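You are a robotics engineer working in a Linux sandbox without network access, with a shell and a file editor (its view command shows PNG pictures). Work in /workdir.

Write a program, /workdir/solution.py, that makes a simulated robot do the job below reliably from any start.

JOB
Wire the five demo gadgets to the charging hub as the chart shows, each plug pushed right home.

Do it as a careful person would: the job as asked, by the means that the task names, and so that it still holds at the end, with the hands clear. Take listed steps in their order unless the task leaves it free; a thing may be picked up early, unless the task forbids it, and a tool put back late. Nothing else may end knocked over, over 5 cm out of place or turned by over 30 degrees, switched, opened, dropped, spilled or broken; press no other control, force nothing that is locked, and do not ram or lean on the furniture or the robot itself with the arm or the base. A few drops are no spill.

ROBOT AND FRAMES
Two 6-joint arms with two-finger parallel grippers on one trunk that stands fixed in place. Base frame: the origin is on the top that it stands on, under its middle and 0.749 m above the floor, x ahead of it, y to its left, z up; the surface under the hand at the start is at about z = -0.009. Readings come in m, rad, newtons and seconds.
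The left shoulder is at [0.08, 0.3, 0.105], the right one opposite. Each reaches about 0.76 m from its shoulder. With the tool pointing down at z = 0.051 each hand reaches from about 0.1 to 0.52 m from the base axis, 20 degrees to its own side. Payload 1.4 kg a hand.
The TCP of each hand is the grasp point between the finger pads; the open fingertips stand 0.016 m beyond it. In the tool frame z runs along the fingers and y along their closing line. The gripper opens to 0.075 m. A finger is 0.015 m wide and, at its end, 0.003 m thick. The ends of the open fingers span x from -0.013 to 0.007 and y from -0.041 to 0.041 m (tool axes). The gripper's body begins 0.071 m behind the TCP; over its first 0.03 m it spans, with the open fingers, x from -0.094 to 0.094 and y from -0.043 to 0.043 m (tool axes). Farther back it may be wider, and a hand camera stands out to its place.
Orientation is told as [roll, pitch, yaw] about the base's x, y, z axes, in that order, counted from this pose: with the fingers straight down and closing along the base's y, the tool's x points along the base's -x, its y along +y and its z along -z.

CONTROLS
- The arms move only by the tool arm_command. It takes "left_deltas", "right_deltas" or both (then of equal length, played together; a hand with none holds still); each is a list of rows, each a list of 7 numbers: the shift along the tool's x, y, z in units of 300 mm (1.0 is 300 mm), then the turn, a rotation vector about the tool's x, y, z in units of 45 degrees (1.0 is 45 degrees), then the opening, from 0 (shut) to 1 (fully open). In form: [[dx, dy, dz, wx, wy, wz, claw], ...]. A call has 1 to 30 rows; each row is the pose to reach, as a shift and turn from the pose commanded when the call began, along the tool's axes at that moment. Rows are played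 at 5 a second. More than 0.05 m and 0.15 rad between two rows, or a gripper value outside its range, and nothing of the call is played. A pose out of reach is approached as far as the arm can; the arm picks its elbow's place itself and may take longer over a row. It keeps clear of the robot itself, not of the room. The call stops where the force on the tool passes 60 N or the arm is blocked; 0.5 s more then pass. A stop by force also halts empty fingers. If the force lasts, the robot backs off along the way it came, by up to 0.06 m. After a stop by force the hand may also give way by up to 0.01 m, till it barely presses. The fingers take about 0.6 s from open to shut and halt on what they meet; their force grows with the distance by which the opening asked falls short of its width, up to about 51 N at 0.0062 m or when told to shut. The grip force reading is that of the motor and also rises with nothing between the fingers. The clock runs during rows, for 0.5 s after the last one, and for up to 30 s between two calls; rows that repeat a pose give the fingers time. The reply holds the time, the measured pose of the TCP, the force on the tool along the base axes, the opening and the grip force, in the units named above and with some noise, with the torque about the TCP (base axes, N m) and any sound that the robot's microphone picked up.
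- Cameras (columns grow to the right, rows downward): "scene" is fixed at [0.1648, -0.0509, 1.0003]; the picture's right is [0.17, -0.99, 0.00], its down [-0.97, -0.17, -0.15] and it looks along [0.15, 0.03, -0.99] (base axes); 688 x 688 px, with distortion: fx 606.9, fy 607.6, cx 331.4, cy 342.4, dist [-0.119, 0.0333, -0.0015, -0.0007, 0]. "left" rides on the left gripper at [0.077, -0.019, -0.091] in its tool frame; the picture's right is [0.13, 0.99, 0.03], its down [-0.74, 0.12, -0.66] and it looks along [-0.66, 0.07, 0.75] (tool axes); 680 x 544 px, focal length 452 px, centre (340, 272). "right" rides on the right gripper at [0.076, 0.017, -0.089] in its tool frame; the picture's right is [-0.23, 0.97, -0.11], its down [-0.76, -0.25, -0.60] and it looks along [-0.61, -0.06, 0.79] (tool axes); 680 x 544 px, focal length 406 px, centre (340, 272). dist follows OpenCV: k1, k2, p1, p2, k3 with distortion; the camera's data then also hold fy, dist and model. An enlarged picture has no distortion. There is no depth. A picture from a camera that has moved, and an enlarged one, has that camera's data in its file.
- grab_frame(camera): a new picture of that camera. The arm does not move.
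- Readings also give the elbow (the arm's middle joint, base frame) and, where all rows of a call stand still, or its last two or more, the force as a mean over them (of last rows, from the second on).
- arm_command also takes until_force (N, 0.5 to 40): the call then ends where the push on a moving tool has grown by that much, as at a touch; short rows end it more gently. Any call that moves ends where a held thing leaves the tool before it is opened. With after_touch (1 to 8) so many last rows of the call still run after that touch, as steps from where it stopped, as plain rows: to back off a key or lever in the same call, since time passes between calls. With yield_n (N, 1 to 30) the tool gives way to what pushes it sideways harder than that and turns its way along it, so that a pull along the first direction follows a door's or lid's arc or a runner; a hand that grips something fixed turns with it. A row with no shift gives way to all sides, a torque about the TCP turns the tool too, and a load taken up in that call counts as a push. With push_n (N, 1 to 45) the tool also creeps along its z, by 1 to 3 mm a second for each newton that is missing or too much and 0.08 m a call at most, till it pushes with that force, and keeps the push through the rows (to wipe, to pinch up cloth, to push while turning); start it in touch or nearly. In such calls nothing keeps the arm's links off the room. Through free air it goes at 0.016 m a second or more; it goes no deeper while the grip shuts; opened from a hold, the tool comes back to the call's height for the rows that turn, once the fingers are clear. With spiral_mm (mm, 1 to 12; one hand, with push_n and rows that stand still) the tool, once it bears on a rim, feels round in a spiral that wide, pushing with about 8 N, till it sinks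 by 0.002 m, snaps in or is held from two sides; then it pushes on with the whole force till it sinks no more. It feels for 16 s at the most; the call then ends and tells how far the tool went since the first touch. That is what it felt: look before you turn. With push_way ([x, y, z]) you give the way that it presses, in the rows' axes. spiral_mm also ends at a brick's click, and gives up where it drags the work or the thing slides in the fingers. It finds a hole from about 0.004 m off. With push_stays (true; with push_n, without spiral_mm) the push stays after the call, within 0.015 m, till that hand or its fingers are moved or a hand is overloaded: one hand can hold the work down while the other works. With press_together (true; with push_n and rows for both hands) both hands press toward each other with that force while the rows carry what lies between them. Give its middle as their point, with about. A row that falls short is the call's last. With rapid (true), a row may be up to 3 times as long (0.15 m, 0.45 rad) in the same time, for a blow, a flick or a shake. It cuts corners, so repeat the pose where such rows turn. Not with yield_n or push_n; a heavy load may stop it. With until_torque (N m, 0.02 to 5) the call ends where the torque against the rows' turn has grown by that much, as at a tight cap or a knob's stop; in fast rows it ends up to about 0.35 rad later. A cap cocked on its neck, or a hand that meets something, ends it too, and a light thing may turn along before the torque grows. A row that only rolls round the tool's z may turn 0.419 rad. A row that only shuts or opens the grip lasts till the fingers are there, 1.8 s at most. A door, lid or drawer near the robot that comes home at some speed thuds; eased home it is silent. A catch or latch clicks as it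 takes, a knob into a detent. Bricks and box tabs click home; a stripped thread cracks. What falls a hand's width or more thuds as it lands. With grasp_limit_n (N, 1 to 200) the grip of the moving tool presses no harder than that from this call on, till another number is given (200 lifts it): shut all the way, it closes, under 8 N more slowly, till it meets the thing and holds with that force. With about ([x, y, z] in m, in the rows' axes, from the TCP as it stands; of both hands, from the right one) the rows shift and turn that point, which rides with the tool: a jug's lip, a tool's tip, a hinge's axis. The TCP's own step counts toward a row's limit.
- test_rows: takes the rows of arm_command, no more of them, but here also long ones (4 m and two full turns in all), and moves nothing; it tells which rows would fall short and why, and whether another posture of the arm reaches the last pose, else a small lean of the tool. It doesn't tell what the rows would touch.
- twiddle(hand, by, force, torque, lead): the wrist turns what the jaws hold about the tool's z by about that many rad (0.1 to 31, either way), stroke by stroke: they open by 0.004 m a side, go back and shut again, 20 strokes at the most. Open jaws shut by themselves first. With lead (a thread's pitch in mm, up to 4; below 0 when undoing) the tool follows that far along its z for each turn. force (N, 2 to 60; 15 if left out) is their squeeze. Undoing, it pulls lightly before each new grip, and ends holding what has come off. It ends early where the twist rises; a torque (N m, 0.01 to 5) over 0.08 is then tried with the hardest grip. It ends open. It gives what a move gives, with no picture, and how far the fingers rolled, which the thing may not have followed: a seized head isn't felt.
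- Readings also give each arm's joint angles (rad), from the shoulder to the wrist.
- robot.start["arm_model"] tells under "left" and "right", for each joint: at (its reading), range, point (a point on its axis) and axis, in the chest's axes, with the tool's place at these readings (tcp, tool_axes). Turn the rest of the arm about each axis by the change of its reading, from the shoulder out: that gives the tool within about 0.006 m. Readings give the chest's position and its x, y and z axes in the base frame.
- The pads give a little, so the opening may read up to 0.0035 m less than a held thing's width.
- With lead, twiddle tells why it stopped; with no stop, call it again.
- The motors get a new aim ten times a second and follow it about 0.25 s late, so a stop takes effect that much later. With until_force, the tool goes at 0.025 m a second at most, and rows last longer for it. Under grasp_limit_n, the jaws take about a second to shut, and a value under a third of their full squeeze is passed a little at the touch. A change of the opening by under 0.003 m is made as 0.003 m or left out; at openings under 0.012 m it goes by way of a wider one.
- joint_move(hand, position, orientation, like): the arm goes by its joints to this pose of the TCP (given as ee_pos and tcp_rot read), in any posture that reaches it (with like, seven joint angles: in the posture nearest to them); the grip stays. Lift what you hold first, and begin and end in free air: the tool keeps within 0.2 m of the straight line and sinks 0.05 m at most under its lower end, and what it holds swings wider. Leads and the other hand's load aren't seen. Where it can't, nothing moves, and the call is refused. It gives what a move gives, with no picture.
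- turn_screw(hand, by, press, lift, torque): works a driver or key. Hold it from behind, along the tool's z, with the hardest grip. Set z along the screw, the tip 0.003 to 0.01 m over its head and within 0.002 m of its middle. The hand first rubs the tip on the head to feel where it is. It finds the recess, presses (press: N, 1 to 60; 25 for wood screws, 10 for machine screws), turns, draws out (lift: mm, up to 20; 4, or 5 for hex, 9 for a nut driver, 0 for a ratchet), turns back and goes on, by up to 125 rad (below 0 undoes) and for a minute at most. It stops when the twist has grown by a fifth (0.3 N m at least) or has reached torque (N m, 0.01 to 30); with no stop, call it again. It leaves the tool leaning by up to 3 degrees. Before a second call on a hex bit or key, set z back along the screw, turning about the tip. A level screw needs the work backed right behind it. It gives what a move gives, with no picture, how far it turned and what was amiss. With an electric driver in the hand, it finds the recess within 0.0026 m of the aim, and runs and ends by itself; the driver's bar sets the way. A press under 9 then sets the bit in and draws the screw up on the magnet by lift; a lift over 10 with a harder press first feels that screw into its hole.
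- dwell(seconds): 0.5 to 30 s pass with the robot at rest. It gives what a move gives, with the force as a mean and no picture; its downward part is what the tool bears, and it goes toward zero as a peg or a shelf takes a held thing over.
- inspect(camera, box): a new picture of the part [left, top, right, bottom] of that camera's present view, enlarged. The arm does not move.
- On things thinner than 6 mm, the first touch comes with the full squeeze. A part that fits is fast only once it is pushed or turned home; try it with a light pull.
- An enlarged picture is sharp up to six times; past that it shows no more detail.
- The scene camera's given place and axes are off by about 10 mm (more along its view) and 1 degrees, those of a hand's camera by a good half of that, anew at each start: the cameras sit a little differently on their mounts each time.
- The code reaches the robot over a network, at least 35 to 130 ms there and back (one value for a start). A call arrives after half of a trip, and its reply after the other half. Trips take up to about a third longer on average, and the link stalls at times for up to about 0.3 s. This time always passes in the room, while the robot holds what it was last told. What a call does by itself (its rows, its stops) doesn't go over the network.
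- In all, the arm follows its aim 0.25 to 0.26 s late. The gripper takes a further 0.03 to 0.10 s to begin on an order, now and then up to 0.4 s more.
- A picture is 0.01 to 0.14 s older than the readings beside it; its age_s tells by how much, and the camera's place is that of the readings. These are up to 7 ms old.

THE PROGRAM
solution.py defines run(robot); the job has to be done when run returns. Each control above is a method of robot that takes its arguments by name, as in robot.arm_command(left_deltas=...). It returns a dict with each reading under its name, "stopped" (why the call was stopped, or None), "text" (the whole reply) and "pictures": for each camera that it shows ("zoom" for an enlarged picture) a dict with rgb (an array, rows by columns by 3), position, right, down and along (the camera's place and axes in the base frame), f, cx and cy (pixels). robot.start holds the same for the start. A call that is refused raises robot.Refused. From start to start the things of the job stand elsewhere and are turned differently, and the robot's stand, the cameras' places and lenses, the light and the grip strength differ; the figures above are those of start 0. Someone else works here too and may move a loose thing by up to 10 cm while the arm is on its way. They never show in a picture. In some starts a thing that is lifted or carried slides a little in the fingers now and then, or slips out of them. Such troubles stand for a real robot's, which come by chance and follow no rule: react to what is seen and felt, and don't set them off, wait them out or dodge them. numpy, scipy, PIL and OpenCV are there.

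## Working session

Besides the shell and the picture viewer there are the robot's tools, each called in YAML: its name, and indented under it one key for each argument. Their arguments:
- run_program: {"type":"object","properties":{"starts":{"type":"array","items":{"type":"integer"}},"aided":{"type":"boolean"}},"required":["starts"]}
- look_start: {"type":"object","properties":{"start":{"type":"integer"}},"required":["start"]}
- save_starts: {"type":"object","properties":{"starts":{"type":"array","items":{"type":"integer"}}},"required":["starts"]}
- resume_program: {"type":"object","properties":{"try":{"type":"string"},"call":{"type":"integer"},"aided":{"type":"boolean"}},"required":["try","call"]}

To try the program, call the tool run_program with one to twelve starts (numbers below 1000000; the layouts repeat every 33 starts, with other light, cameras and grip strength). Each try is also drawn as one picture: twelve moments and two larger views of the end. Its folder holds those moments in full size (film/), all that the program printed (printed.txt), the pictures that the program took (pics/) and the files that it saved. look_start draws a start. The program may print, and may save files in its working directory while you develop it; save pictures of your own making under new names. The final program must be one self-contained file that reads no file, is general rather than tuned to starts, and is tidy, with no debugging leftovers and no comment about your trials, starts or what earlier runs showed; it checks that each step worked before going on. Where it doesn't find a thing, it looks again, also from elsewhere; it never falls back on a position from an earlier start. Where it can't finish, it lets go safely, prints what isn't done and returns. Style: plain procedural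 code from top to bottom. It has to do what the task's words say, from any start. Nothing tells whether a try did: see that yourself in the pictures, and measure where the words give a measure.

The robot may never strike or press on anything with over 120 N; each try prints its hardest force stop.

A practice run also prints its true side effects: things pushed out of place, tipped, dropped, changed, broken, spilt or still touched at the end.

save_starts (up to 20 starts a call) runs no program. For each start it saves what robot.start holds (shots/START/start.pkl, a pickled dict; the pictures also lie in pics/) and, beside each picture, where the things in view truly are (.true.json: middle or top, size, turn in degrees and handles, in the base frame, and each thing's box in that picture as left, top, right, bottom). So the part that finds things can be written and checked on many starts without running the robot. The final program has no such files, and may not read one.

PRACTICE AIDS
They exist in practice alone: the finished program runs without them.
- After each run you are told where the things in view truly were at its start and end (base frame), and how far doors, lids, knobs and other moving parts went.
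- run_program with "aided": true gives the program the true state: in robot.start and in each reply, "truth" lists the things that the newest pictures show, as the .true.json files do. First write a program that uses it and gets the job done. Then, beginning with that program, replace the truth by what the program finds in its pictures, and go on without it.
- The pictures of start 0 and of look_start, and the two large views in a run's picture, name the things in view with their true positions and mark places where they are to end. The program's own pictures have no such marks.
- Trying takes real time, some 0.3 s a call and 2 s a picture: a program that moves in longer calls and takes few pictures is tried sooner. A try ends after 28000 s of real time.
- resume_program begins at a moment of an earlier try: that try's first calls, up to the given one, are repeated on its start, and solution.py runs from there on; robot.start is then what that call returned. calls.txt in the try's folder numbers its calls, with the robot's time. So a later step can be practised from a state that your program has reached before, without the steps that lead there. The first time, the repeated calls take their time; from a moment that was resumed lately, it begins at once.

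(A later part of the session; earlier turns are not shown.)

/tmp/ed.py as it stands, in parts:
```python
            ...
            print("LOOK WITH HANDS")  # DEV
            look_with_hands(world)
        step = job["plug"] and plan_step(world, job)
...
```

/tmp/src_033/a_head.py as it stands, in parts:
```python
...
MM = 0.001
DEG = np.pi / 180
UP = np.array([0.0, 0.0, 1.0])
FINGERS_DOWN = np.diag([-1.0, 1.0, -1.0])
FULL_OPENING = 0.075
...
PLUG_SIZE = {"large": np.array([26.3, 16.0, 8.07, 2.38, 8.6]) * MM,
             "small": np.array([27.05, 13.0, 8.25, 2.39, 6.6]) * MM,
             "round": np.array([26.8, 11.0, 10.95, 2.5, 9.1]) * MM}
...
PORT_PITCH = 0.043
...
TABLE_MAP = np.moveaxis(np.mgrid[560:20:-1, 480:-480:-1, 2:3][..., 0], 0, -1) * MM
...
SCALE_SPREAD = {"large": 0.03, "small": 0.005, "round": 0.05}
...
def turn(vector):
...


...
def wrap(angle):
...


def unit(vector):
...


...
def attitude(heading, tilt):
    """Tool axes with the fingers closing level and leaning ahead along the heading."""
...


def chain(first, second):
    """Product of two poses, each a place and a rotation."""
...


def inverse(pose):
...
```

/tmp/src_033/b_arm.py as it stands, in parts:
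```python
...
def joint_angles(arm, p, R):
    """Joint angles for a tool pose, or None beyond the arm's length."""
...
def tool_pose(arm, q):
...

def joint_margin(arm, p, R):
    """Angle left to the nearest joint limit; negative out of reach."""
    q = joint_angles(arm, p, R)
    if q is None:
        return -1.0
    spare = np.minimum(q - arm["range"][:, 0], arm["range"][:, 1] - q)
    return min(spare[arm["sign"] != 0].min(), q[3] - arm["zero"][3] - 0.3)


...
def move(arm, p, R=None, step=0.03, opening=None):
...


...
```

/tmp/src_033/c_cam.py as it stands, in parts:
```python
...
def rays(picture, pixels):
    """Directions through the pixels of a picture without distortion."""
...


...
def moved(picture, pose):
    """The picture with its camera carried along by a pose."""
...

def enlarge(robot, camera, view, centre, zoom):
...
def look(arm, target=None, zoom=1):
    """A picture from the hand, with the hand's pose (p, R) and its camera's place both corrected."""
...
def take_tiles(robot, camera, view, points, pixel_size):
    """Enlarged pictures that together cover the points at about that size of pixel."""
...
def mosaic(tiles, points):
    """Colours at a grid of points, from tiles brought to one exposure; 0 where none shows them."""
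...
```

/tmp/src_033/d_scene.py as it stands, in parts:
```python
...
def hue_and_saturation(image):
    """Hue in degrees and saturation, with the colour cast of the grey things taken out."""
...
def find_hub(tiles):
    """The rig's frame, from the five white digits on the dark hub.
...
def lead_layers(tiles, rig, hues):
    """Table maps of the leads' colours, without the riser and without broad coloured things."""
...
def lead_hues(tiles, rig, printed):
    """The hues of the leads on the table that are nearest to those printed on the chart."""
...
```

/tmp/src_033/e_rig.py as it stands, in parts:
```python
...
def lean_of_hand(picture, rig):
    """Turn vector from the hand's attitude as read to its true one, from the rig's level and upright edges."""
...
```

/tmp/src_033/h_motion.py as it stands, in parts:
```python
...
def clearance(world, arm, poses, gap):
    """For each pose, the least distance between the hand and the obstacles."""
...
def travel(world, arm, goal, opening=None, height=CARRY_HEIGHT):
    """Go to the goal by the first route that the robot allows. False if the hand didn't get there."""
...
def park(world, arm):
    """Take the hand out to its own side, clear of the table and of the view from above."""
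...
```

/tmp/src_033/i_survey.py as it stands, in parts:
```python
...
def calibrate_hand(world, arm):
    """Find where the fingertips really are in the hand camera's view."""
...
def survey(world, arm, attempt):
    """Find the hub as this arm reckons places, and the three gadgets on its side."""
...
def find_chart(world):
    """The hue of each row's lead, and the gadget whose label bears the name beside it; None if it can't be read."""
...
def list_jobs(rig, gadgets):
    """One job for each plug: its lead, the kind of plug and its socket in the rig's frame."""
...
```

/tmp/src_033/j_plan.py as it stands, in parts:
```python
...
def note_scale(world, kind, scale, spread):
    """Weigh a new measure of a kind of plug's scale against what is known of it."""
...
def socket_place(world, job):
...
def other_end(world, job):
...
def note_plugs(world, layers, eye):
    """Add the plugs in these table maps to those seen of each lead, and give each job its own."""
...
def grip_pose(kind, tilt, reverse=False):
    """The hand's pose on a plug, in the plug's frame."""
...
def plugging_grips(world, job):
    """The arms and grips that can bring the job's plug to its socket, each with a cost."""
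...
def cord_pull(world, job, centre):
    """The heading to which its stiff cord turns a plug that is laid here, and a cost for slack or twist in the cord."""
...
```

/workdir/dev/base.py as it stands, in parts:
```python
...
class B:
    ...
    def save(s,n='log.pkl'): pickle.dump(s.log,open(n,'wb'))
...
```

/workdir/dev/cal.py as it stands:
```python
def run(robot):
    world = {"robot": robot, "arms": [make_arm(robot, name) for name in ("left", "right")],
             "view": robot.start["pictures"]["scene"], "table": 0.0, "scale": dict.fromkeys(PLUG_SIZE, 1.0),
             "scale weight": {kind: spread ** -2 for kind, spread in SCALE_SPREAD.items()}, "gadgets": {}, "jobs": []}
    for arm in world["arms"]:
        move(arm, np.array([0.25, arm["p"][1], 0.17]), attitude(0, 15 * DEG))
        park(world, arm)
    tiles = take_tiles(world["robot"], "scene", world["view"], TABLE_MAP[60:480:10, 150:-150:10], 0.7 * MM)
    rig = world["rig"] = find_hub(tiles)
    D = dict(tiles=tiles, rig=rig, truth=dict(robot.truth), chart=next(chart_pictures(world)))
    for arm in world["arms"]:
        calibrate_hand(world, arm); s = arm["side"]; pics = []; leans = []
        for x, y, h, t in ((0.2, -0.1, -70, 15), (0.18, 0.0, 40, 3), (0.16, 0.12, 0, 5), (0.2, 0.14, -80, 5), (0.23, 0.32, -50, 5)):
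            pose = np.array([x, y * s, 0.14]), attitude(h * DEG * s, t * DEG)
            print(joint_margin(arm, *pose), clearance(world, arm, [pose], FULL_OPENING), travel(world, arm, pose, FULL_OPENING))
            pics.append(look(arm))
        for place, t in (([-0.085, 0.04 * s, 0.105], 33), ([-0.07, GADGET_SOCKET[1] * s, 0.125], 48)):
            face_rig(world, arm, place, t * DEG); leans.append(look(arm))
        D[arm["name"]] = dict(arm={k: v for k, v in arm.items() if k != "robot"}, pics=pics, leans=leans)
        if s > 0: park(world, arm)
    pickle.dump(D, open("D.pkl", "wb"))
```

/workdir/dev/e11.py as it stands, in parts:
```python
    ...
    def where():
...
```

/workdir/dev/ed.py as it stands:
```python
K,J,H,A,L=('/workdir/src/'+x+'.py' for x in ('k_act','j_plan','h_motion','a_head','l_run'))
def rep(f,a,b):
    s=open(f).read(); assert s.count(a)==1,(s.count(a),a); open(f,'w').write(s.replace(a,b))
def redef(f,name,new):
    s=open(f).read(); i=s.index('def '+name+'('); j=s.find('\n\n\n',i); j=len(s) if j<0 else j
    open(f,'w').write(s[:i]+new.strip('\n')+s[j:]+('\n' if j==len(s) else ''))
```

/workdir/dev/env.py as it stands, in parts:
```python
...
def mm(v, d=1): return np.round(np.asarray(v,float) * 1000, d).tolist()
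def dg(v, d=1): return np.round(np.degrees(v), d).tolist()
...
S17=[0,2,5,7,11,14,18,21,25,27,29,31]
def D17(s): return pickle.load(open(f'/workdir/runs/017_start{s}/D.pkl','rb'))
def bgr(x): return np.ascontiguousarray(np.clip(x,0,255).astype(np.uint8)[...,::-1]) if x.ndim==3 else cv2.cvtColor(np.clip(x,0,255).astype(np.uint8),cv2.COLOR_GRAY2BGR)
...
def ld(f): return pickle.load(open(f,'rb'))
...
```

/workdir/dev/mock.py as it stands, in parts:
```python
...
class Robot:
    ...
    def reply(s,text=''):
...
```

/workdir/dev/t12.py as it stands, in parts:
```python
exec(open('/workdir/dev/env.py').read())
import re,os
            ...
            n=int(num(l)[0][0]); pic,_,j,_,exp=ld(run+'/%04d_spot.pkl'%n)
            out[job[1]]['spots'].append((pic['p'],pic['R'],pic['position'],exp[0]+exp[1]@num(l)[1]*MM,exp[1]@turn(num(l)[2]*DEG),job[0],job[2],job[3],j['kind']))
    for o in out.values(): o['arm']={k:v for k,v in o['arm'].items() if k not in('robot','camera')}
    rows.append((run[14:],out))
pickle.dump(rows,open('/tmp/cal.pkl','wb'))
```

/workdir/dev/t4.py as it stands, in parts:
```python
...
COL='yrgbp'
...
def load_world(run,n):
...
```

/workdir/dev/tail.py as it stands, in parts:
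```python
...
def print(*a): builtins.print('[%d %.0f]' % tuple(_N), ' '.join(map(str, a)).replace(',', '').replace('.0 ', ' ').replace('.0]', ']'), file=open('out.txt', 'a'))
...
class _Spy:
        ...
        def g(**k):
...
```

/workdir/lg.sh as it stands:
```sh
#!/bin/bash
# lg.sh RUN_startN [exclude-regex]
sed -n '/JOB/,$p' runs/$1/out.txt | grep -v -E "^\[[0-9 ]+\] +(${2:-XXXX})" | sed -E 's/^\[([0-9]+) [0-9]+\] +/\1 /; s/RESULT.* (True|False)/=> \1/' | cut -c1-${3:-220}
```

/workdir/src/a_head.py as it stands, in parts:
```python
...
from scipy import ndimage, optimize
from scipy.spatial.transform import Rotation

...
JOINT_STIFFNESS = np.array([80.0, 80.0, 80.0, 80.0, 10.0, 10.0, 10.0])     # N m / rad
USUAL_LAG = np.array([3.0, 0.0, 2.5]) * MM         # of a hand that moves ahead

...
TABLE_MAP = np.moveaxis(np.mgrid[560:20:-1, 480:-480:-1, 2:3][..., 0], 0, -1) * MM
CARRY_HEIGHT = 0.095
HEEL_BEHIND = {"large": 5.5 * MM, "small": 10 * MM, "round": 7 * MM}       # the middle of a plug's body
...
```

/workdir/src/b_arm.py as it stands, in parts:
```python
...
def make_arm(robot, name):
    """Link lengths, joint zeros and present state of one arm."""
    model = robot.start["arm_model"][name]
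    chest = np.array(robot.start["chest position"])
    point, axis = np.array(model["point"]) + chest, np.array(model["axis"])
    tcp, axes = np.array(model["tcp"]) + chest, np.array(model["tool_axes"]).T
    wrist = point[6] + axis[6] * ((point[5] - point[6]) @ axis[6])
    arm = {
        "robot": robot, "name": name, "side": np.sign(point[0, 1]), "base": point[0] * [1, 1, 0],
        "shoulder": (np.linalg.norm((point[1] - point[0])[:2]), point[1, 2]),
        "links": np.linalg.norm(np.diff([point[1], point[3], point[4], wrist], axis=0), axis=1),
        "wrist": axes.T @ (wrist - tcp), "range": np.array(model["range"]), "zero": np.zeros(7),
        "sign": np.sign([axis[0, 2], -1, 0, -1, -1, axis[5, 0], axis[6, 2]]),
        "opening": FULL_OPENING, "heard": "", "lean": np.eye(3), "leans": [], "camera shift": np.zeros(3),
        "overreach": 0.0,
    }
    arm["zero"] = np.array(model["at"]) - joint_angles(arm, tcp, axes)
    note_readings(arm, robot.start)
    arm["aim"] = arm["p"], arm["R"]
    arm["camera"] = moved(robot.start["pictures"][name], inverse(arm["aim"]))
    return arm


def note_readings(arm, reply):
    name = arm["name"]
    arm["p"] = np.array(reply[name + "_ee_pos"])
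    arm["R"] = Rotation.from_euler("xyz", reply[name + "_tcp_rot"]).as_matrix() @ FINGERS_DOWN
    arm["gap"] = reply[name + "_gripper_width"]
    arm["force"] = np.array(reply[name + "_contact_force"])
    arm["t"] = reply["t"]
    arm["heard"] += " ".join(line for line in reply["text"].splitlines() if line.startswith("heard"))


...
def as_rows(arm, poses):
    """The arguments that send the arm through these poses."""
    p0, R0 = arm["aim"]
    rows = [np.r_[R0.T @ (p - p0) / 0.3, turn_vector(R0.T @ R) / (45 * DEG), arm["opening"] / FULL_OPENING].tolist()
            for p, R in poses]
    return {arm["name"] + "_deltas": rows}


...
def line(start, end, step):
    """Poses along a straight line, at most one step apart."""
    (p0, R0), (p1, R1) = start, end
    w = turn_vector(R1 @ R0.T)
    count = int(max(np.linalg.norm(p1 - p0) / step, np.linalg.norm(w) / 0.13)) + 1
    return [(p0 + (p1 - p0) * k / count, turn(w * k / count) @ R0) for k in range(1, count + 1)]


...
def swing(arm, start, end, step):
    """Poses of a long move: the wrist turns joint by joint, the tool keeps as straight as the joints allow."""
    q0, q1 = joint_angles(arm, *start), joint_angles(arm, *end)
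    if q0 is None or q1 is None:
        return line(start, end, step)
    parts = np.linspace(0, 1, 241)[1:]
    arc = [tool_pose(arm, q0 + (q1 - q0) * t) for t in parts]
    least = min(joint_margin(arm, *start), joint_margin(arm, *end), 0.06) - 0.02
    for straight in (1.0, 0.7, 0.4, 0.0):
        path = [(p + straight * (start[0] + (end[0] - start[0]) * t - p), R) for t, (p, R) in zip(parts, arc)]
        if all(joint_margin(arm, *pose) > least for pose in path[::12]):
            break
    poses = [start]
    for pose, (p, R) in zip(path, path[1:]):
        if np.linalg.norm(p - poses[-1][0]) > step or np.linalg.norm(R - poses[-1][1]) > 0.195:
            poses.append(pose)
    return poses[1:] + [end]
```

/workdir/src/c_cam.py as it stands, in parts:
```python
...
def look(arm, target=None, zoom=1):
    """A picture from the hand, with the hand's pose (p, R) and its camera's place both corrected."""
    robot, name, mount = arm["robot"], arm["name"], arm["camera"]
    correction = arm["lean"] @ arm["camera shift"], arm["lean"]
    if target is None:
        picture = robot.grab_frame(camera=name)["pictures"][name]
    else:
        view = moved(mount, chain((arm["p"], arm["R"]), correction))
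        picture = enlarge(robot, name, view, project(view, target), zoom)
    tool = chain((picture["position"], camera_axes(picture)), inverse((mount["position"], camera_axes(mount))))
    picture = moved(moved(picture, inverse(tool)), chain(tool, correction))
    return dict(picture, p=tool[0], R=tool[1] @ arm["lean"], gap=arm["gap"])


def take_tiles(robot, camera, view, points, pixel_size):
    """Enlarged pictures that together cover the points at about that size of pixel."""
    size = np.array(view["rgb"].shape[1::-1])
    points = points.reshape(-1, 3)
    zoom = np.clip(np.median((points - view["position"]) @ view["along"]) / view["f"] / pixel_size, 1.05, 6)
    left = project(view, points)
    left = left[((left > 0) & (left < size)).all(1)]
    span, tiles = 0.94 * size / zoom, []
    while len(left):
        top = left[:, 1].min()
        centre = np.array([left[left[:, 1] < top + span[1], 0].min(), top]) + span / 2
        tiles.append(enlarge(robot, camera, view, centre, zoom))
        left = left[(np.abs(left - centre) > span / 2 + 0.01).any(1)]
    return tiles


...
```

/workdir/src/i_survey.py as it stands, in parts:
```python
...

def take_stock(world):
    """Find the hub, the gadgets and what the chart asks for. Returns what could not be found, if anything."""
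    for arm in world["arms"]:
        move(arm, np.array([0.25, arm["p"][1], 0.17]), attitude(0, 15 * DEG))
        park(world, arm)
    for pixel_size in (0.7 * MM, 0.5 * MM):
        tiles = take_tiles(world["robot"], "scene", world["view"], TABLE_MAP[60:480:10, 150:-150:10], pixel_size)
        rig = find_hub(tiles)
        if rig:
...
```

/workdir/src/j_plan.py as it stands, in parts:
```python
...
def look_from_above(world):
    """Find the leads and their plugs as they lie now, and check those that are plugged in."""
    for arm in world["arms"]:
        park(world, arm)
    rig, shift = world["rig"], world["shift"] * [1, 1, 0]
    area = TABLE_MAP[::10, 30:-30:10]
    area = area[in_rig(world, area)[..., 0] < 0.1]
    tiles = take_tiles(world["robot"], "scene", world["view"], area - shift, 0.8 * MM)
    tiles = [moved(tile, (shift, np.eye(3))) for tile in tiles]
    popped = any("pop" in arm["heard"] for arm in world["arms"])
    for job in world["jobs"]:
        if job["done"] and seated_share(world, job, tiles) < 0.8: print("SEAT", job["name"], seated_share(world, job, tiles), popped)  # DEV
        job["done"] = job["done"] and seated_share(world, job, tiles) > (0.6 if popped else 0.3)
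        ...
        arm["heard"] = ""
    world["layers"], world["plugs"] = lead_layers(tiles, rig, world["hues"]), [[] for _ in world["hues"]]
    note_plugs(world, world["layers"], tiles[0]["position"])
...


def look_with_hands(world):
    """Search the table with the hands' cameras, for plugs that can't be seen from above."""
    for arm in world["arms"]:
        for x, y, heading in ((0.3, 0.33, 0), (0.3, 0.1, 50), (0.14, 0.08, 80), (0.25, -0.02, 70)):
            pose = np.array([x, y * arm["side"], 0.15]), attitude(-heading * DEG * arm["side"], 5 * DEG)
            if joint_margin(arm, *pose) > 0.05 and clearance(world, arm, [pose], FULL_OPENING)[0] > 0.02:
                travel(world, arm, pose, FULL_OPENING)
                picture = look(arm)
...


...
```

```bash
cd /workdir && cat > src/h_true.py <<'E'
# ---------------------------------------------------------------- truing up the arms

def vivid_points(image, places):
    """The places of a picture's strongly coloured pixels, and their hues as points on a circle."""
    hue, saturation = hue_and_saturation(cv2.GaussianBlur(image, (0, 0), 0.7))
    vivid = saturation > 0.4
    return places[vivid], 0.06 * np.column_stack([np.cos(hue[vivid] * DEG), np.sin(hue[vivid] * DEG)])


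def on_table(eye, sights, height):
    return eye + sights * (height - eye[2]) / np.minimum(sights[:, 2:], -0.05)


def joint_errors(rig, tiles, views):
    """Match the leads in the hands' pictures (a list for each arm) to the leads as seen from above.

    Returns the errors of the arms' joint readings and the pose that corrects the camera above.
    """
    def among_leads(points):
        u, v, _ = ((points - rig["origin"]) @ rig["axes"]).T
        return (u < 0.02) & (np.abs(v) < 0.33) & (points[:, 0] > 0.1)

    points, hues = vivid_points(mosaic(tiles, TABLE_MAP), TABLE_MAP)
    tree, above, seen = KDTree(np.c_[points[:, :2], hues]), tiles[0]["position"], []
    for k, (arm, pictures) in enumerate(views):
        for picture in pictures:
            pixels, hues = vivid_points(picture["rgb"], np.indices(picture["rgb"].shape[1::-1]).T)
            sights = rays(picture, pixels)
            use = np.flatnonzero(among_leads(on_table(picture["position"], sights, 0)) & (sights[:, 2] < -0.5))
            use = use[::len(use) // 300 + 1]
            seen.append((k, arm, picture, sights[use], hues[use]))

    def misfit(x, reach):
        errors, (table, swivel), shift = np.split(x * CALIBRATION_SPREAD, [14, 16])
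        misses = []
        for k, arm, picture, sights, hues in seen:
            hand = picture["p"], picture["R"]
            p, R = chain(offset_pose(arm, hand, errors[7 * k:7 * k + 7]), inverse(hand))
            eye = p + R @ picture["position"]
            places = (on_table(eye, sights @ R.T, table) * [1, 1, 0] - shift) @ turn(UP * swivel)
            places = on_table(above, places - above, 0)[:, :2]
            apart = np.linalg.norm(places - points[tree.query(np.c_[places, hues])[1], :2], axis=1)
            misses.append(apart * -sights[:, 2] * 0.3 / (eye[2] - table))
        return np.r_[0.15 * np.sqrt(np.log1p((np.concatenate(misses) / reach) ** 2)) * (reach / 0.002) ** 0.5, x]

    x = np.zeros(len(CALIBRATION_SPREAD))
    for reach in (0.02, 0.008, 0.003):
        x = optimize.least_squares(lambda x: misfit(x - 10, reach), x + 10, diff_step=reach, max_nfev=15).x - 10
    print("calibration", dg((x * CALIBRATION_SPREAD)[:14]), mm((x * CALIBRATION_SPREAD)[14:]), np.mean(misfit(x, 0.002)[:-19] < 0.125).round(2))  # DEV
    errors, (_, swivel), shift = np.split(x * CALIBRATION_SPREAD, [14, 16])
    return errors.reshape(2, 7), (shift, turn(UP * swivel))
E
python3 - <<'E'
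exec(open('/workdir/dev/ed.py').read())
B='/workdir/src/b_arm.py'
rep(A,'from scipy.spatial.transform','from scipy.spatial import KDTree\nfrom scipy.spatial.transform')
rep(A,'USUAL_LAG =','''JOINT_SPREAD = np.array([1.2, 1.5, 0.0, 1.5, 2.5, 2.0, 2.5]) * DEG         # how far off their readings may be
CALIBRATION_SPREAD = np.r_[JOINT_SPREAD, JOINT_SPREAD, 0.005, DEG, 0.015, 0.015, 0.02]     # arms, table, camera above
USUAL_LAG =''')
rep(B,'def joint_margin(','''def offset_pose(arm, pose, offsets):
    """The tool's pose with the joints turned on by these angles."""
    q = joint_angles(arm, *pose)
    return pose if q is None else tool_pose(arm, q + offsets)


def joint_margin(''')
E
sed -i "s/job\[0\],job\[2\],job\[3\],j\['kind'\]))/job[0],job[2],job[3],exp[0]-ld(sorted(glob.glob(run+'\/*_table.pkl'))[0])['shift']*[1,1,0]))/" dev/t12.py && python3 dev/t12.py
cat > dev/t14.py <<'E'
exec(open('/workdir/dev/env.py').read())
rows=ld('/tmp/cal.pkl'); sel=eval(sys.argv[1]) if len(sys.argv)>1 else range(5)
for s in (20,3,23,29,27,5,10,22):
    D=ld(f'/workdir/runs/034_start{s}/D.pkl'); t=time.time()
    E,fix=joint_errors(D['rig'],D['tiles'],[(D[n]['arm'],[D[n]['pics'][i] for i in sel]) for n in('left','right')]); t=time.time()-t
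    rig=find_hub([moved(x,fix) for x in D['tiles']]); above=D['tiles'][0]['position']
    txt=f'   {s} {t:.0f}s pitch {mm(D["rig"]["pitch"])}>{mm(rig["pitch"])}'
    for n,e in zip(('left','right'),E):
        arm=D[n]['arm']; r0=[];r=[];hd=[]
        for run,o in rows:
            if run.endswith(f'start{s}'):
                for p,R,eye,seen,Rs,true,h,tl,exp in o[n]['spots']:
                    c=chain(offset_pose(arm,(p,R),e),inverse((p,R))); v=unit(c[1]@(seen-eye))
                    want=on_table(fix[0]+fix[1]@above,(fix[1]@(np.r_[exp[:2],0.002]-above))[None],0.002)[0]; want[2]=true[2]
                    d=c[0]+c[1]@seen-want; r.append(np.linalg.norm(d-0.7*v*(d@v)))
        le=[dg(lean_of_hand(moved(dict(p,**dict(zip('pR',offset_pose(arm,(p['p'],p['R']),e)))),chain(offset_pose(arm,(p['p'],p['R']),e),inverse((p['p'],p['R'])))),rig)) for p in D[n]['leans']]
        txt+=f' | {mm(np.percentile(r,[50,100]),0)} {le}'
    print(txt.replace(',',''))
E
python3 dev/t14.py
```

```text
calibration [-1.4, 1.3, 0.0, 0.8, 4.5, 1.7, -2.8, 1.3, -0.4, 0.0, 0.6, 1.0, 0.0, -1.0] [0.5, 16.4, -7.0, -8.6, -4.3] 0.76
   20 2s pitch 42.7>42.4 | [4.0 7.0] [[0.9 0.3 2.1] [0.4 0.4 1.4]] | [4.0 8.0] [[0.2 -1.2 0.2] [0.3 -1.3 0.3]]
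calibration [-0.2, 0.8, 0.0, -0.4, 1.9, 1.6, 0.3, 0.6, -0.4, 0.0, 0.5, 0.3, -0.7, 0.5] [-0.2, 17.7, -6.1, -13.2, 1.4] 0.86
   3 2s pitch 43.8>43.7 | [6.0 10.0] [[0.3 -0.7 1.9] [-0.1 -0.5 1.5]] | [4.0 10.0] [[0.4 -0.9 1.6] [0.2 -0.9 1.3]]
calibration [0.1, 1.0, 0.0, 0.7, 1.8, -0.8, -1.1, 0.1, 0.6, 0.0, 0.8, 1.3, 1.4, -4.2] [1.8, 3.6, -9.5, -10.8, 11.3] 0.77
   23 2s pitch 42.6>43.2 | [3.0 4.0] [[-0.5 -0.0 1.7] [-0.6 -0.6 0.9]] | [2.0 6.0] [[-0.2 -1.1 1.0] [-0.2 -1.3 0.8]]
calibration [0.5, 0.4, 0.0, 0.3, -0.3, -1.4, 2.8, -0.6, 0.9, 0.0, 0.2, 2.0, -1.4, 0.4] [1.2, -1.1, -8.9, 2.3, -1.8] 0.72
   29 1s pitch 43.1>42.9 | [6.0 14.0] [[-0.3 -1.3 1.8] [-0.3 -1.3 1.4]] | [6.0 10.0] [[-0.0 -0.1 1.8] [-0.1 -0.1 2.1]]
calibration [-0.1, 0.8, 0.0, 0.2, 1.1, 0.8, -1.0, 0.4, -0.2, 0.0, 0.3, 0.4, 0.3, -1.3] [0.6, 10.9, -9.3, -8.0, 2.4] 0.82
   27 2s pitch 41.1>41.2 | [6.0 7.0] [[-0.6 -0.9 0.9] [-0.7 -0.4 0.9]] | [4.0 8.0] [[-0.2 -1.5 0.7] [-0.2 -1.1 0.8]]
calibration [-1.4, 1.2, 0.0, -0.1, 0.3, -0.2, -2.9, 0.9, -0.0, 0.0, -0.2, -3.8, -1.9, 1.5] [3.6, 12.3, -3.2, 1.2, 4.1] 0.71
   5 2s pitch 41.1>41.1 | [4.0 6.0] [[-0.5 -0.3 0.4] [-0.4 -0.1 0.3]] | [2.0 7.0] [[0.1 -1.0 0.6] [0.2 -1.0 1.0]]
calibration [-0.2, 0.6, 0.0, 0.7, 2.0, -0.1, 0.7, 0.4, 1.3, 0.0, -0.0, 1.3, -0.0, -0.8] [1.8, -1.9, -17.5, -7.6, -4.6] 0.68
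   10 2s pitch 41.1>40.8 | [5.0 12.0] [[-0.7 -0.8 1.1] [-0.7 -0.7 0.8]] | [4.0 8.0] [[-0.8 -1.1 0.9] [-0.7 -0.8 1.4]]
calibration [0.1, 0.5, 0.0, 0.5, 0.8, -1.3, 1.2, -0.6, 0.9, 0.0, 0.4, 2.1, -1.2, 1.3] [0.2, -4.2, -15.0, 9.3, 3.7] 0.77
   22 2s pitch 42.3>42.6 | [5.0 8.0] [[-0.1 -0.7 3.1] [-0.2 -0.7 2.8]] | [5.0 6.0] [[0.3 -0.5 1.8] [0.6 -0.5 2.9]]
```

```bash
cd /workdir && python3 - <<'E'
exec(open('/workdir/dev/ed.py').read())
B,C,I,T=('/workdir/src/'+x+'.py' for x in('b_arm','c_cam','i_survey','h_true'))
rep(B,'''        "overreach": 0.0,''','''        "errors": np.zeros(7), "overreach": 0.0,''')
rep(B,'''    arm["p"] = np.array(reply[name + "_ee_pos"])
    arm["R"] = Rotation.from_euler("xyz", reply[name + "_tcp_rot"]).as_matrix() @ FINGERS_DOWN
''','''    R = Rotation.from_euler("xyz", reply[name + "_tcp_rot"]).as_matrix() @ FINGERS_DOWN
    arm["p"], arm["R"] = offset_pose(arm, (np.array(reply[name + "_ee_pos"]), R), arm["errors"])
''')
rep(B,'''    p0, R0 = arm["aim"]
    rows =''','''    (p0, R0), *poses = (offset_pose(arm, pose, -arm["errors"]) for pose in [arm["aim"]] + poses)
    rows =''')
rep(B,'np.linalg.norm(w) / 0.13)','np.linalg.norm(w) / 0.125)')
rep(B,'> 0.195:','> 0.18:')
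rep(C,'''    picture = moved(moved(picture, inverse(tool)), chain(tool, correction))
    return dict(picture, p=tool[0], R=tool[1] @ arm["lean"], gap=arm["gap"])''','''    p, R = offset_pose(arm, tool, arm["errors"])
    picture = moved(moved(picture, inverse(tool)), chain((p, R), correction))
    return dict(picture, p=p, R=R @ arm["lean"], gap=arm["gap"])''')
s=open(T).read(); open(T,'w').write(s+'''

def table_views(world, arm):
    """Pictures of the table from the hand, in several postures."""
    pictures = []
    for x, y, heading, tilt in VIEWPOINTS:
        pose = np.array([x, y * arm["side"], 0.14]), attitude(heading * DEG * arm["side"], tilt * DEG)
        if clearance(world, arm, [pose], FULL_OPENING)[0] > 0.035 and travel(world, arm, pose, FULL_OPENING):
            pictures.append(look(arm))
    park(world, arm)
    return pictures


def true_up(arm, errors):
    """From now on, allow for these errors of the joint readings in all of the arm's poses."""
    arm["aim"] = offset_pose(arm, arm["aim"], errors)
    arm["p"], arm["R"] = offset_pose(arm, (arm["p"], arm["R"]), errors)
    arm["range"] = arm["range"] + errors[:, None]
    arm["errors"] = errors
''')
rep(A,'CARRY_HEIGHT =','''VIEWPOINTS = ((0.2, -0.1, -70, 15), (0.18, 0.0, 40, 3), (0.16, 0.12, 0, 5), (0.18, 0.14, -82, 5),
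              (0.23, 0.32, -50, 5))                # of the left hand: x, y, heading and tilt in degrees
CARRY_HEIGHT =''')
redef(J,'look_with_hands','''
def look_with_hands(world):
    """Search the table with the hands' cameras, for plugs that can't be seen from above."""
    for arm in world["arms"]:
        for picture in table_views(world, arm):
            note_plugs(world, lead_layers([picture], world["rig"], world["hues"]), picture["position"])
''')
rep(J,'''    rig, shift = world["rig"], world["shift"] * [1, 1, 0]
    area''','''    area''')
rep(J,'''    tiles = take_tiles(world["robot"], "scene", world["view"], area - shift, 0.8 * MM)
    tiles = [moved(tile, (shift, np.eye(3))) for tile in tiles]
''','''    tiles = take_tiles(world, area, 0.8 * MM)
''')
rep(J,'lead_layers(tiles, rig, world["hues"]), [[]','lead_layers(tiles, world["rig"], world["hues"]), [[]')
rep(C,'''def take_tiles(robot, camera, view, points, pixel_size):
    """Enlarged pictures that together cover the points at about that size of pixel."""
''','''def take_tiles(world, points, pixel_size):
    """Enlarged pictures from above that together cover the points at about that size of pixel."""
    view = moved(world["view"], world["view's error"])
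''')
rep(C,'tiles.append(enlarge(robot, camera, view, centre, zoom))','''tiles.append(moved(enlarge(world["robot"], "scene", view, centre, zoom), world["view's error"]))''')
rep(L,'''"view": robot.start["pictures"]["scene"], "table": 0.0, "scale": dict.fromkeys(PLUG_SIZE, 1.0),
             "scale weight": {kind: spread ** -2 for kind, spread in SCALE_SPREAD.items()}, "gadgets": {}, "jobs": []}''',
'''"view": robot.start["pictures"]["scene"], "view's error": (np.zeros(3), np.eye(3)), "table": 0.0,
             "scale": dict.fromkeys(PLUG_SIZE, 1.0), "gadgets": {}, "jobs": [],
             "scale weight": {kind: spread ** -2 for kind, spread in SCALE_SPREAD.items()}}''')
redef(I,'take_stock','''
def locate_hub(world):
    """Find the hub from above. Returns the pictures that show it, or None."""
    for pixel_size in (0.7 * MM, 0.5 * MM):
        tiles = take_tiles(world, TABLE_MAP[60:480:10, 150:-150:10], pixel_size)
        rig = find_hub(tiles)
        if rig:
            world["rig"] = rig
            return tiles
    return None


def take_stock(world):
    """Find the hub, the gadgets and what the chart asks for. Returns what could not be found, if anything."""
    for arm in world["arms"]:
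        move(arm, np.array([0.25, arm["p"][1], 0.17]), attitude(0, 15 * DEG))
        park(world, arm)
    tiles, views = locate_hub(world), []
    if not tiles:
        return "the hub"
    for arm in world["arms"]:
        if not calibrate_hand(world, arm):
            return f"the {arm['name']} hand's fingertips"
        views.append((arm, table_views(world, arm)))
    rig = world["rig"]
    errors, correction = joint_errors(rig, tiles, views)
    for arm, own in zip(world["arms"], errors):
        true_up(arm, own)
    world["view's error"], tiles = correction, [moved(tile, correction) for tile in tiles]
    rig.update(find_hub(tiles) or {})
    print("rig", mm(rig["origin"]), dg(rig["heading"]), mm(rig["pitch"], 2))  # DEV
    note_scale(world, "large", rig["pitch"] / PORT_PITCH, 0.008)
    for first in (0, 1):
        for arm in world["arms"]:
            if not any(survey(world, arm, attempt) for attempt in range(first, 4)):
                return "the sockets"
            park(world, arm)
        chart = find_chart(world)
        if chart:
            break
    else:
        return "the chart"
    for gadget in world["gadgets"].values():
        note_scale(world, gadget["kind"], gadget["scale"], 0.025)
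    world["hues"] = lead_hues(tiles, rig, chart[0])
    world["table"] = rig["origin"][2] = np.mean([arm["origin"][2] for arm in world["arms"]])
    world["jobs"] = list_jobs(rig, chart[1])
    return None
''')
E
python3 dev/t4.py 033_start3 289 335 033_start15 255 282
```

```text
3 289 yl 4.7<gb rl 1.8< gr 0.6<bp bl 3.9<yg => g ('plug in', 'left', 2.52, 0.0) 0.2
3 335 yl 1.8<gb yr -3.2<gb rl 1.8< bl 3.3<yg ps -8.5<g => p ('shift', 'left', 2.6, 0.0) 1.2
15 255 yl 1.3< rl 3.1<y gr -1.1<p bl 1.7< => g ('tug', 'right', 3.65, 0.0) 1.1
15 282 yl 1.1< rl 3.3<y gr 0.4<p bl 2.6<g ps -2.2< => p ('plug in', 'right', 0.0, 0.0) 0.2
```

View /tmp/v.png

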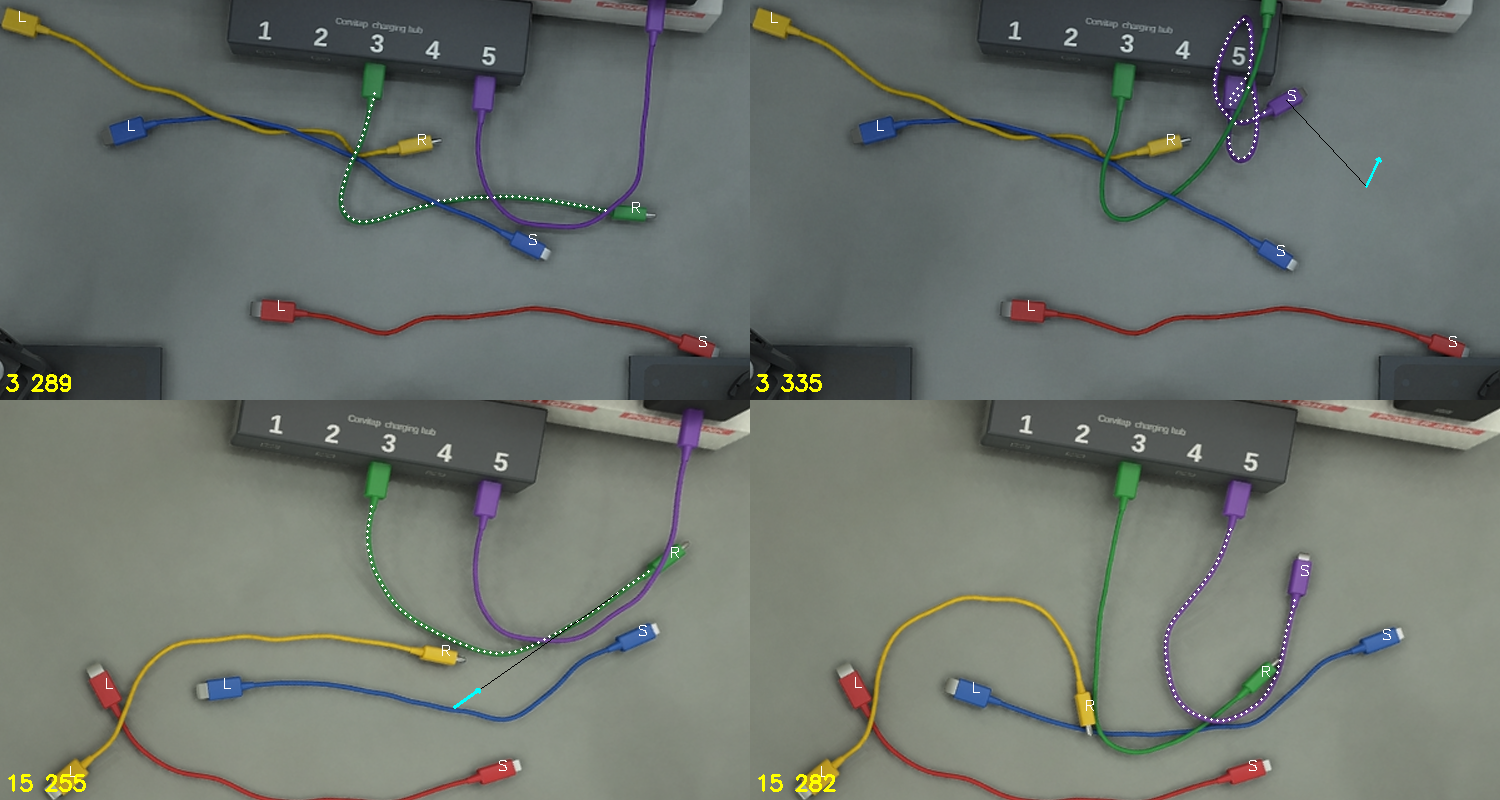

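```bash
cd /workdir && ./lg.sh 033_start3 'ORDER|lean|RESULT|poke|push|sight' 170 | awk '($1>=289 && $1<=312)'; for f in runs/03[23]_start*/out.txt; do awk -v f=$f '/JOB/{j=$1" "$4" "$5} /around/{if(j!=l){print substr(f,6,11),j; l=j}}' $f; done | tr '\n' ';'; ls runs/033_start3/030*pkl runs/033_start3/029*pkl runs/033_start3/031*pkl; grep -E "^30[4-9]" runs/033_start3/calls.txt | cut -c1-150
```

```text
289 JOB green round turn 1 ([216 -189] -96 10.6 1.4) truth ([216 -185 -2] -109 90) ('plug in' 'left' 2.52 [0 -40 0] None)
292 spot [15 -7 9] [1 -5 -0] 0.68 0
295 refit [-0.1 -0.4 3.9] [-0.2 2 -2] 0.56
302 lower [0.9 1 12] [12 12.4 9.9 6.1 5.1 2.3 -0.5] [1.2 -2 -0.5] 9.3
305 held [-4 0.1 -7.6] [0.9 -41 0.2] 0.44 gap 9.6 0.965
306 around
308 heard: pop
312 held [-3.9 0.1 -7.6] [-0.1 -41.2 0.1] 0.46 gap 9.6 0.968
032_start27 [743 blue small;032_start4/ [372 green large;032_start4/ [419 green round;032_start4/ [589 purple small;032_start4/ [647 red large;032_start6/ [314 green round;032_start7/ [514 blue large;032_start7/ [1356 purple small;032_start7/ [1459 purple small;033_start1/ [549 blue large;033_start12 [436 red small;033_start12 [522 green round;033_start12 [618 blue large;033_start13 [414 green large;033_start13 [834 green round;033_start15 [195 green large;033_start16 [241 yellow large;033_start16 [554 green round;033_start19 [475 green round;033_start20 [932 yellow round;033_start23 [336 blue small;033_start23 [505 green round;033_start3/ [289 green round;033_start3/ [444 blue large;033_start3/ [588 blue small;033_start3/ [783 red small;033_start9/ [375 purple small;runs/033_start3/0292_spot.pkl
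runs/033_start3/0295_refit.pkl
runs/033_start3/0305_held.pkl
runs/033_start3/0312_held.pkl
runs/033_start3/0313_first.pkl
runs/033_start3/0319_close.pkl
304 356.9 s arm_command
305 357.0 s inspect
306 357.5 s test_rows
307 357.8 s test_rows
308 359.6 s arm_command
309 359.9 s test_rows
```

```bash
cd /workdir && python3 dev/v.py 033_start3 292 295 305 312 c4; ./lg.sh 032_start4 'ORDER|lean|RESULT|poke|push|sight|lower' 130 | awk '($1>=419 && $1<=470)' | grep -E "JOB|pop|around"
```

```text
419 JOB green round turn 0 ([304 -168] -20 11.3 1.65) truth ([292 -160 1] -20 89) ('plug in' 'right' 0.7 [0 -40 0] None)
435 around
437 heard: pop
470 JOB purple small turn 2 ([160 -220] -89 12.7 1.67) truth ([151 -208 4] -90 91) ('shift' 'left' 2.71 [0 -38 0] ([186 -80] -9.0)
```

View /tmp/v.png

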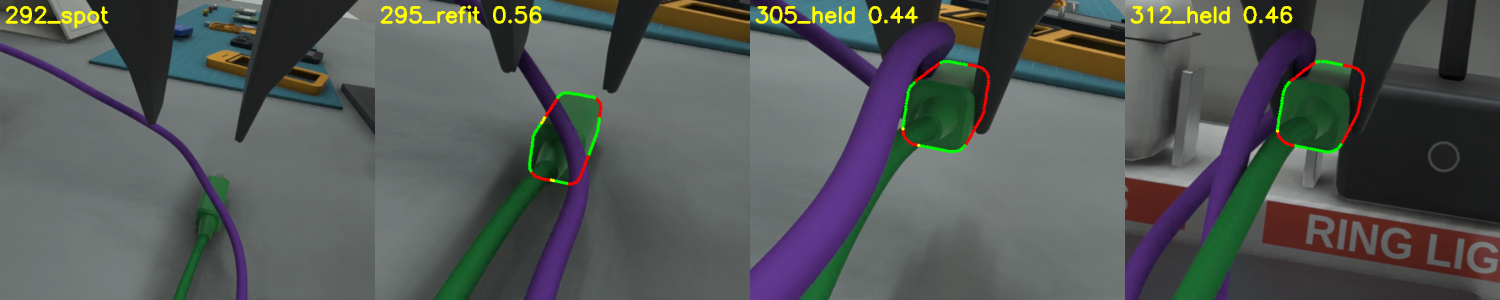

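```bash
cd /workdir && ./lg.sh 033_start3 'ORDER|lean|RESULT|poke|push|sight' 150 | awk '($1>=644 && $1<=748) || ($1>=825 && $1<=945) || $1>=1105' | grep -v "lay flat 0" | sed -E 's/lower \[[^]]*\] (\[[^]]*\]).*/lower \1/'; python3 dev/t4.py 033_start3 644 715 825 905 >/dev/null
```

```text
644 JOB purple small turn 4 ([200 -166] -99 12.6 1.63) truth ([200 -162 -3] 82 90) ('shift' 'left' 1.61 [0 -38 0] ([225 -147] -25.0))
647 spot [20 -7 5] [1 -5 -0] 0.89 0
650 refit [-4.6 0.5 4.7] [-0.2 0.9 -0.2] 0.87
658 lower [12 12.1 8.8 6.2 5.7 2.1 1.9 -1.2]
670 lower [35.3 33.1 26.7 22 21 20.9]
686 JOB purple small turn 5 ([246 -145] -71 12.7 1.55) truth ([244 -140 -3] 110 90) ('shift' 'left' 1.56 [0 -38 0] ([225 -147] -25.0))
689 spot [15 -12 2] [-1 -5 -2] 0.89 0
692 refit [-5.5 1.1 6.8] [0.2 1.7 -0] 0.89
699 lower [9.8 7.6 5.7 2.8 1.6 1.3 -1.7]
710 lower [35.1 32.1 27.6 21.4 21.2]
718 JOB purple small turn 6 ([246 -145] -70 12.7 1.54) truth ([245 -140 -3] 111 90) ('shift' 'right' 1.63 [0 0 0] ([215 -101] -5.0))
721 spot [3 -1 -9] [-0 -2 1] 0.91 0
724 refit [0.3 1.2 2.4] [-0.7 1.2 -0.2] 0.86
730 lower [15.1 9 3.4 0.9 0.7 0.6]
742 lower [34.8 30.8 24.2 18.4 14.2 13.9]
825 JOB purple small turn 7 ([218 -110] -50 13.2 1.51) truth ([214 -105 -1] 132 90) ('shift' 'right' 1.39 [0 0 0] ([215 -101] -5.0))
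828 spot [1 -1 -6] [26 0 1] 0.9 0
831 refit [1.9 1.3 -0.5] [6.7 -3.3 -4.7] 0.66
837 lower [17.1 11.9 5.9 4 3.9 3.8]
849 lower [34.5 30.1 23.8 17.6 16 15.8]
861 JOB purple small turn 8 ([219 -109] -49 13.2 1.51) truth ([216 -104 -1] 132 90) ('shift' 'left' 1.6 [0 -38 0] ([223 -171] -25.0))
864 spot [4 -14 6] [20 -12 5] 0.9 0
867 refit [-3.6 -0.2 1] [11 -0.6 -5.7] 0.89
874 lower [14.8 10.3 7.6 4.6 2.4 0.5 0.6]
875 gap 2.4
880 refit [-4.5 5.9 0.6] [8.9 1 2.9] 0.27
887 lower [17.3 16.9 10.3 10.1 5.7 2.6 -0.6]
888 gap 2.4
893 refit [-3.7 2.1 -2.8] [-11.4 2.4 -0.9] 0.25
900 lower [16 14.8 9.3 7.7 4.8 2.4 -0.1]
901 gap 2.4
905 STOPPED ["(row 3: the arm would meet the robot's body; short by 0.007 m and 0 "] [183 -91 26]
910 JOB purple small turn 9 ([223 -95] -10 19.7 1.26) truth ([219 -89 -2] 173 90) ('plug in' 'right' 0 [0 -43 0] None)
913 spot [7 2 -3] [16 -0 3] 0.63 0
916 refit [-3.1 1.3 0.5] [3.6 0.7 -0.6] 0.66
923 lower [15.4 15.7 11 6 3.2 2.1 1.8]
925 gap wrong 2.4
928 gap wrong 2.4
939 heard: pop
940 lower [41.3 36.9 32.6 28.7 14.7 14.4]
1105 JOB purple small turn 12 ([154 34] -160 13.5 1.68) truth ([152 37 1] 27 81) ('shift' 'left' 1.57 [0 0 180] ([137 111] -85.0))
1108 spot [11 6 1] [19 4 -0] 0.78 0
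1111 refit [1.3 -0.1 4.6] [-0.9 -3.6 -0.9] 0.48
1117 lower [14.4 11.4 4.4 2.2 1.3 1.1]
1118 gap odd 9.6 18.1
1130 lower [37.1 32.8 27.1 20.8 15.1 13.4 13.1]
1138 JOB purple small turn 13 ([158 117] 123 8.8 1.52) truth ([154 116 5] 18 69) ('shift' 'left' 1.55 [0 0 180] ([164 134] -85.0))
1141 spot [-8 19 -5] [84 12 -13] 0.87 0
1144 refit [11.6 29.1 0.6] [-0.8 0.2 -1.2] 0.62
1145 lower [-1]
1146 gap 0.0
1151 refit [0.6 3.3 -1.2] [-1 -0 -0.7] 0.62
1156 lower [17 10.7 5 2.1 -0.6]
1157 gap 0.0
1162 refit [0.8 1.6 -0.5] [-0.7 0.1 -0.6] 0.62
1167 lower [18.8 12.5 6.8 2.4 -0.3]
1168 gap 0.0
1176 Not plugged in: the gadget end of lead 5.
```

View /tmp/v.png

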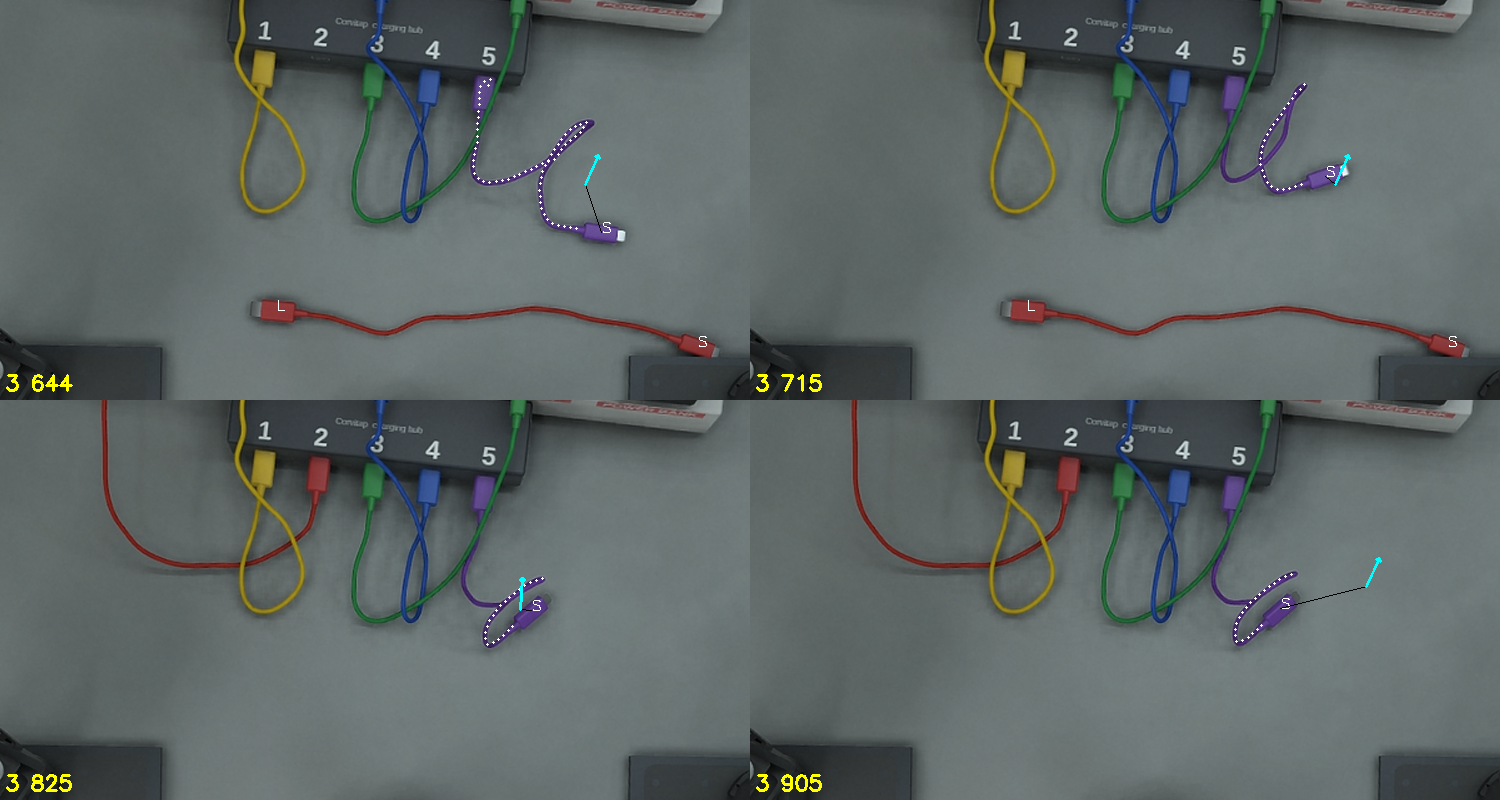

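```bash
cd /workdir && cat > dev/t15.py <<'E'
exec(open('/workdir/dev/t4.py').read().split("if __name__")[0])
import re
R=[]
for run in sorted(glob.glob('/workdir/runs/03[123]_start*')):
    L=open(run+'/out.txt').read().splitlines(); T=sorted(glob.glob(run+'/*_table.pkl')); N=[int(f.split('/')[-1][:4]) for f in T]; job=None
    for l in L:
        if 'JOB' in l:
            m=re.search(r"^\[(\d+) .*JOB (\w+) (\w+).*'shift' '(\w+)' \S+ \[(.*?)\] \(\[(.*?)\] (\S+?)\)",l); job=m and m.groups()
        elif job and 'lay flat 0' in l:
            n=int(job[0]); i=np.searchsorted(N,n,'right')
            if i>=len(T): continue
            w0,w1=ld(T[i-1]),ld(T[i]); k=[q for q,j in enumerate(w0['jobs']) if COL[j['lead']]==job[1][0] and j['kind']==job[2]][0]
            j0,j1=w0['jobs'][k],w1['jobs'][k]; rev=abs(float(job[3].split()[2]))>90
            if not j0['plug'] or not j1['plug']: continue
            h=wrap(float(job[5])*DEG+np.pi*rev); c=np.r_[np.array(job[4].split(),float)*MM,0]
            nat=cord_pull(w0,j0,c)[0]
            R.append((other_end(w0,j0)['done'],*np.degrees([wrap(h-nat),wrap(j1['plug']['heading']-h),wrap(h-j0['plug']['heading'])]),np.linalg.norm((j1['plug']['centre']-c)[:2])*1000,np.linalg.norm((j0['plug']['centre']-c)[:2])*1000))
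R=np.array(R); np.save('/tmp/sb.npy',R)
for a in (0,1):
    r=R[R[:,0]==a]; r=r*np.where(np.arange(6)[None]%4==0,1,np.sign(r[:,1:2]+1e-9)); r=r[np.argsort(r[:,1])]
    print('anchored' if a else 'free',' '.join('%d:%d'%(x[1],x[2]) for x in r))
    print(np.linalg.lstsq(np.c_[np.clip(r[:,1],-45,45),np.clip(r[:,3],-60,60)],np.clip(r[:,2],-60,60),rcond=None)[0])
for run in ('033_start3','033_start15','033_start9','032_start27'):
    w=load_world(run,100)
    print(run,mm(w['rig']['origin'],0),[(COL[j['lead']]+j['kind'][0],*[(g[1]['name'][0],round(float(g[0]),1)) for g in plugging_grips(w,j)]) for j in w['jobs'] if j['kind']!='large'])
    j=w['jobs'][9]; a=w['arms'][0]
    for off in ([0.02,0,0.02],[-0.06,-0.03,0.02]):
        q=joint_angles(a,*chain((socket_place(w,j)+w['rig']['axes']@off,w['rig']['axes']),grip_pose('small',43*DEG))); print('   ',q is not None and dg(q,0),end='')
    print()
E
python3 dev/t15.py
```

```text
Traceback (most recent call last):
  File "/workdir/dev/t15.py", line 13, in <module>
    j0,j1=w0['jobs'][k],w1['jobs'][k]; rev=abs(float(job[3].split()[2]))>90
                                                     ~~~~~~~~~~~~~~^^^
IndexError: list index out of range
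```

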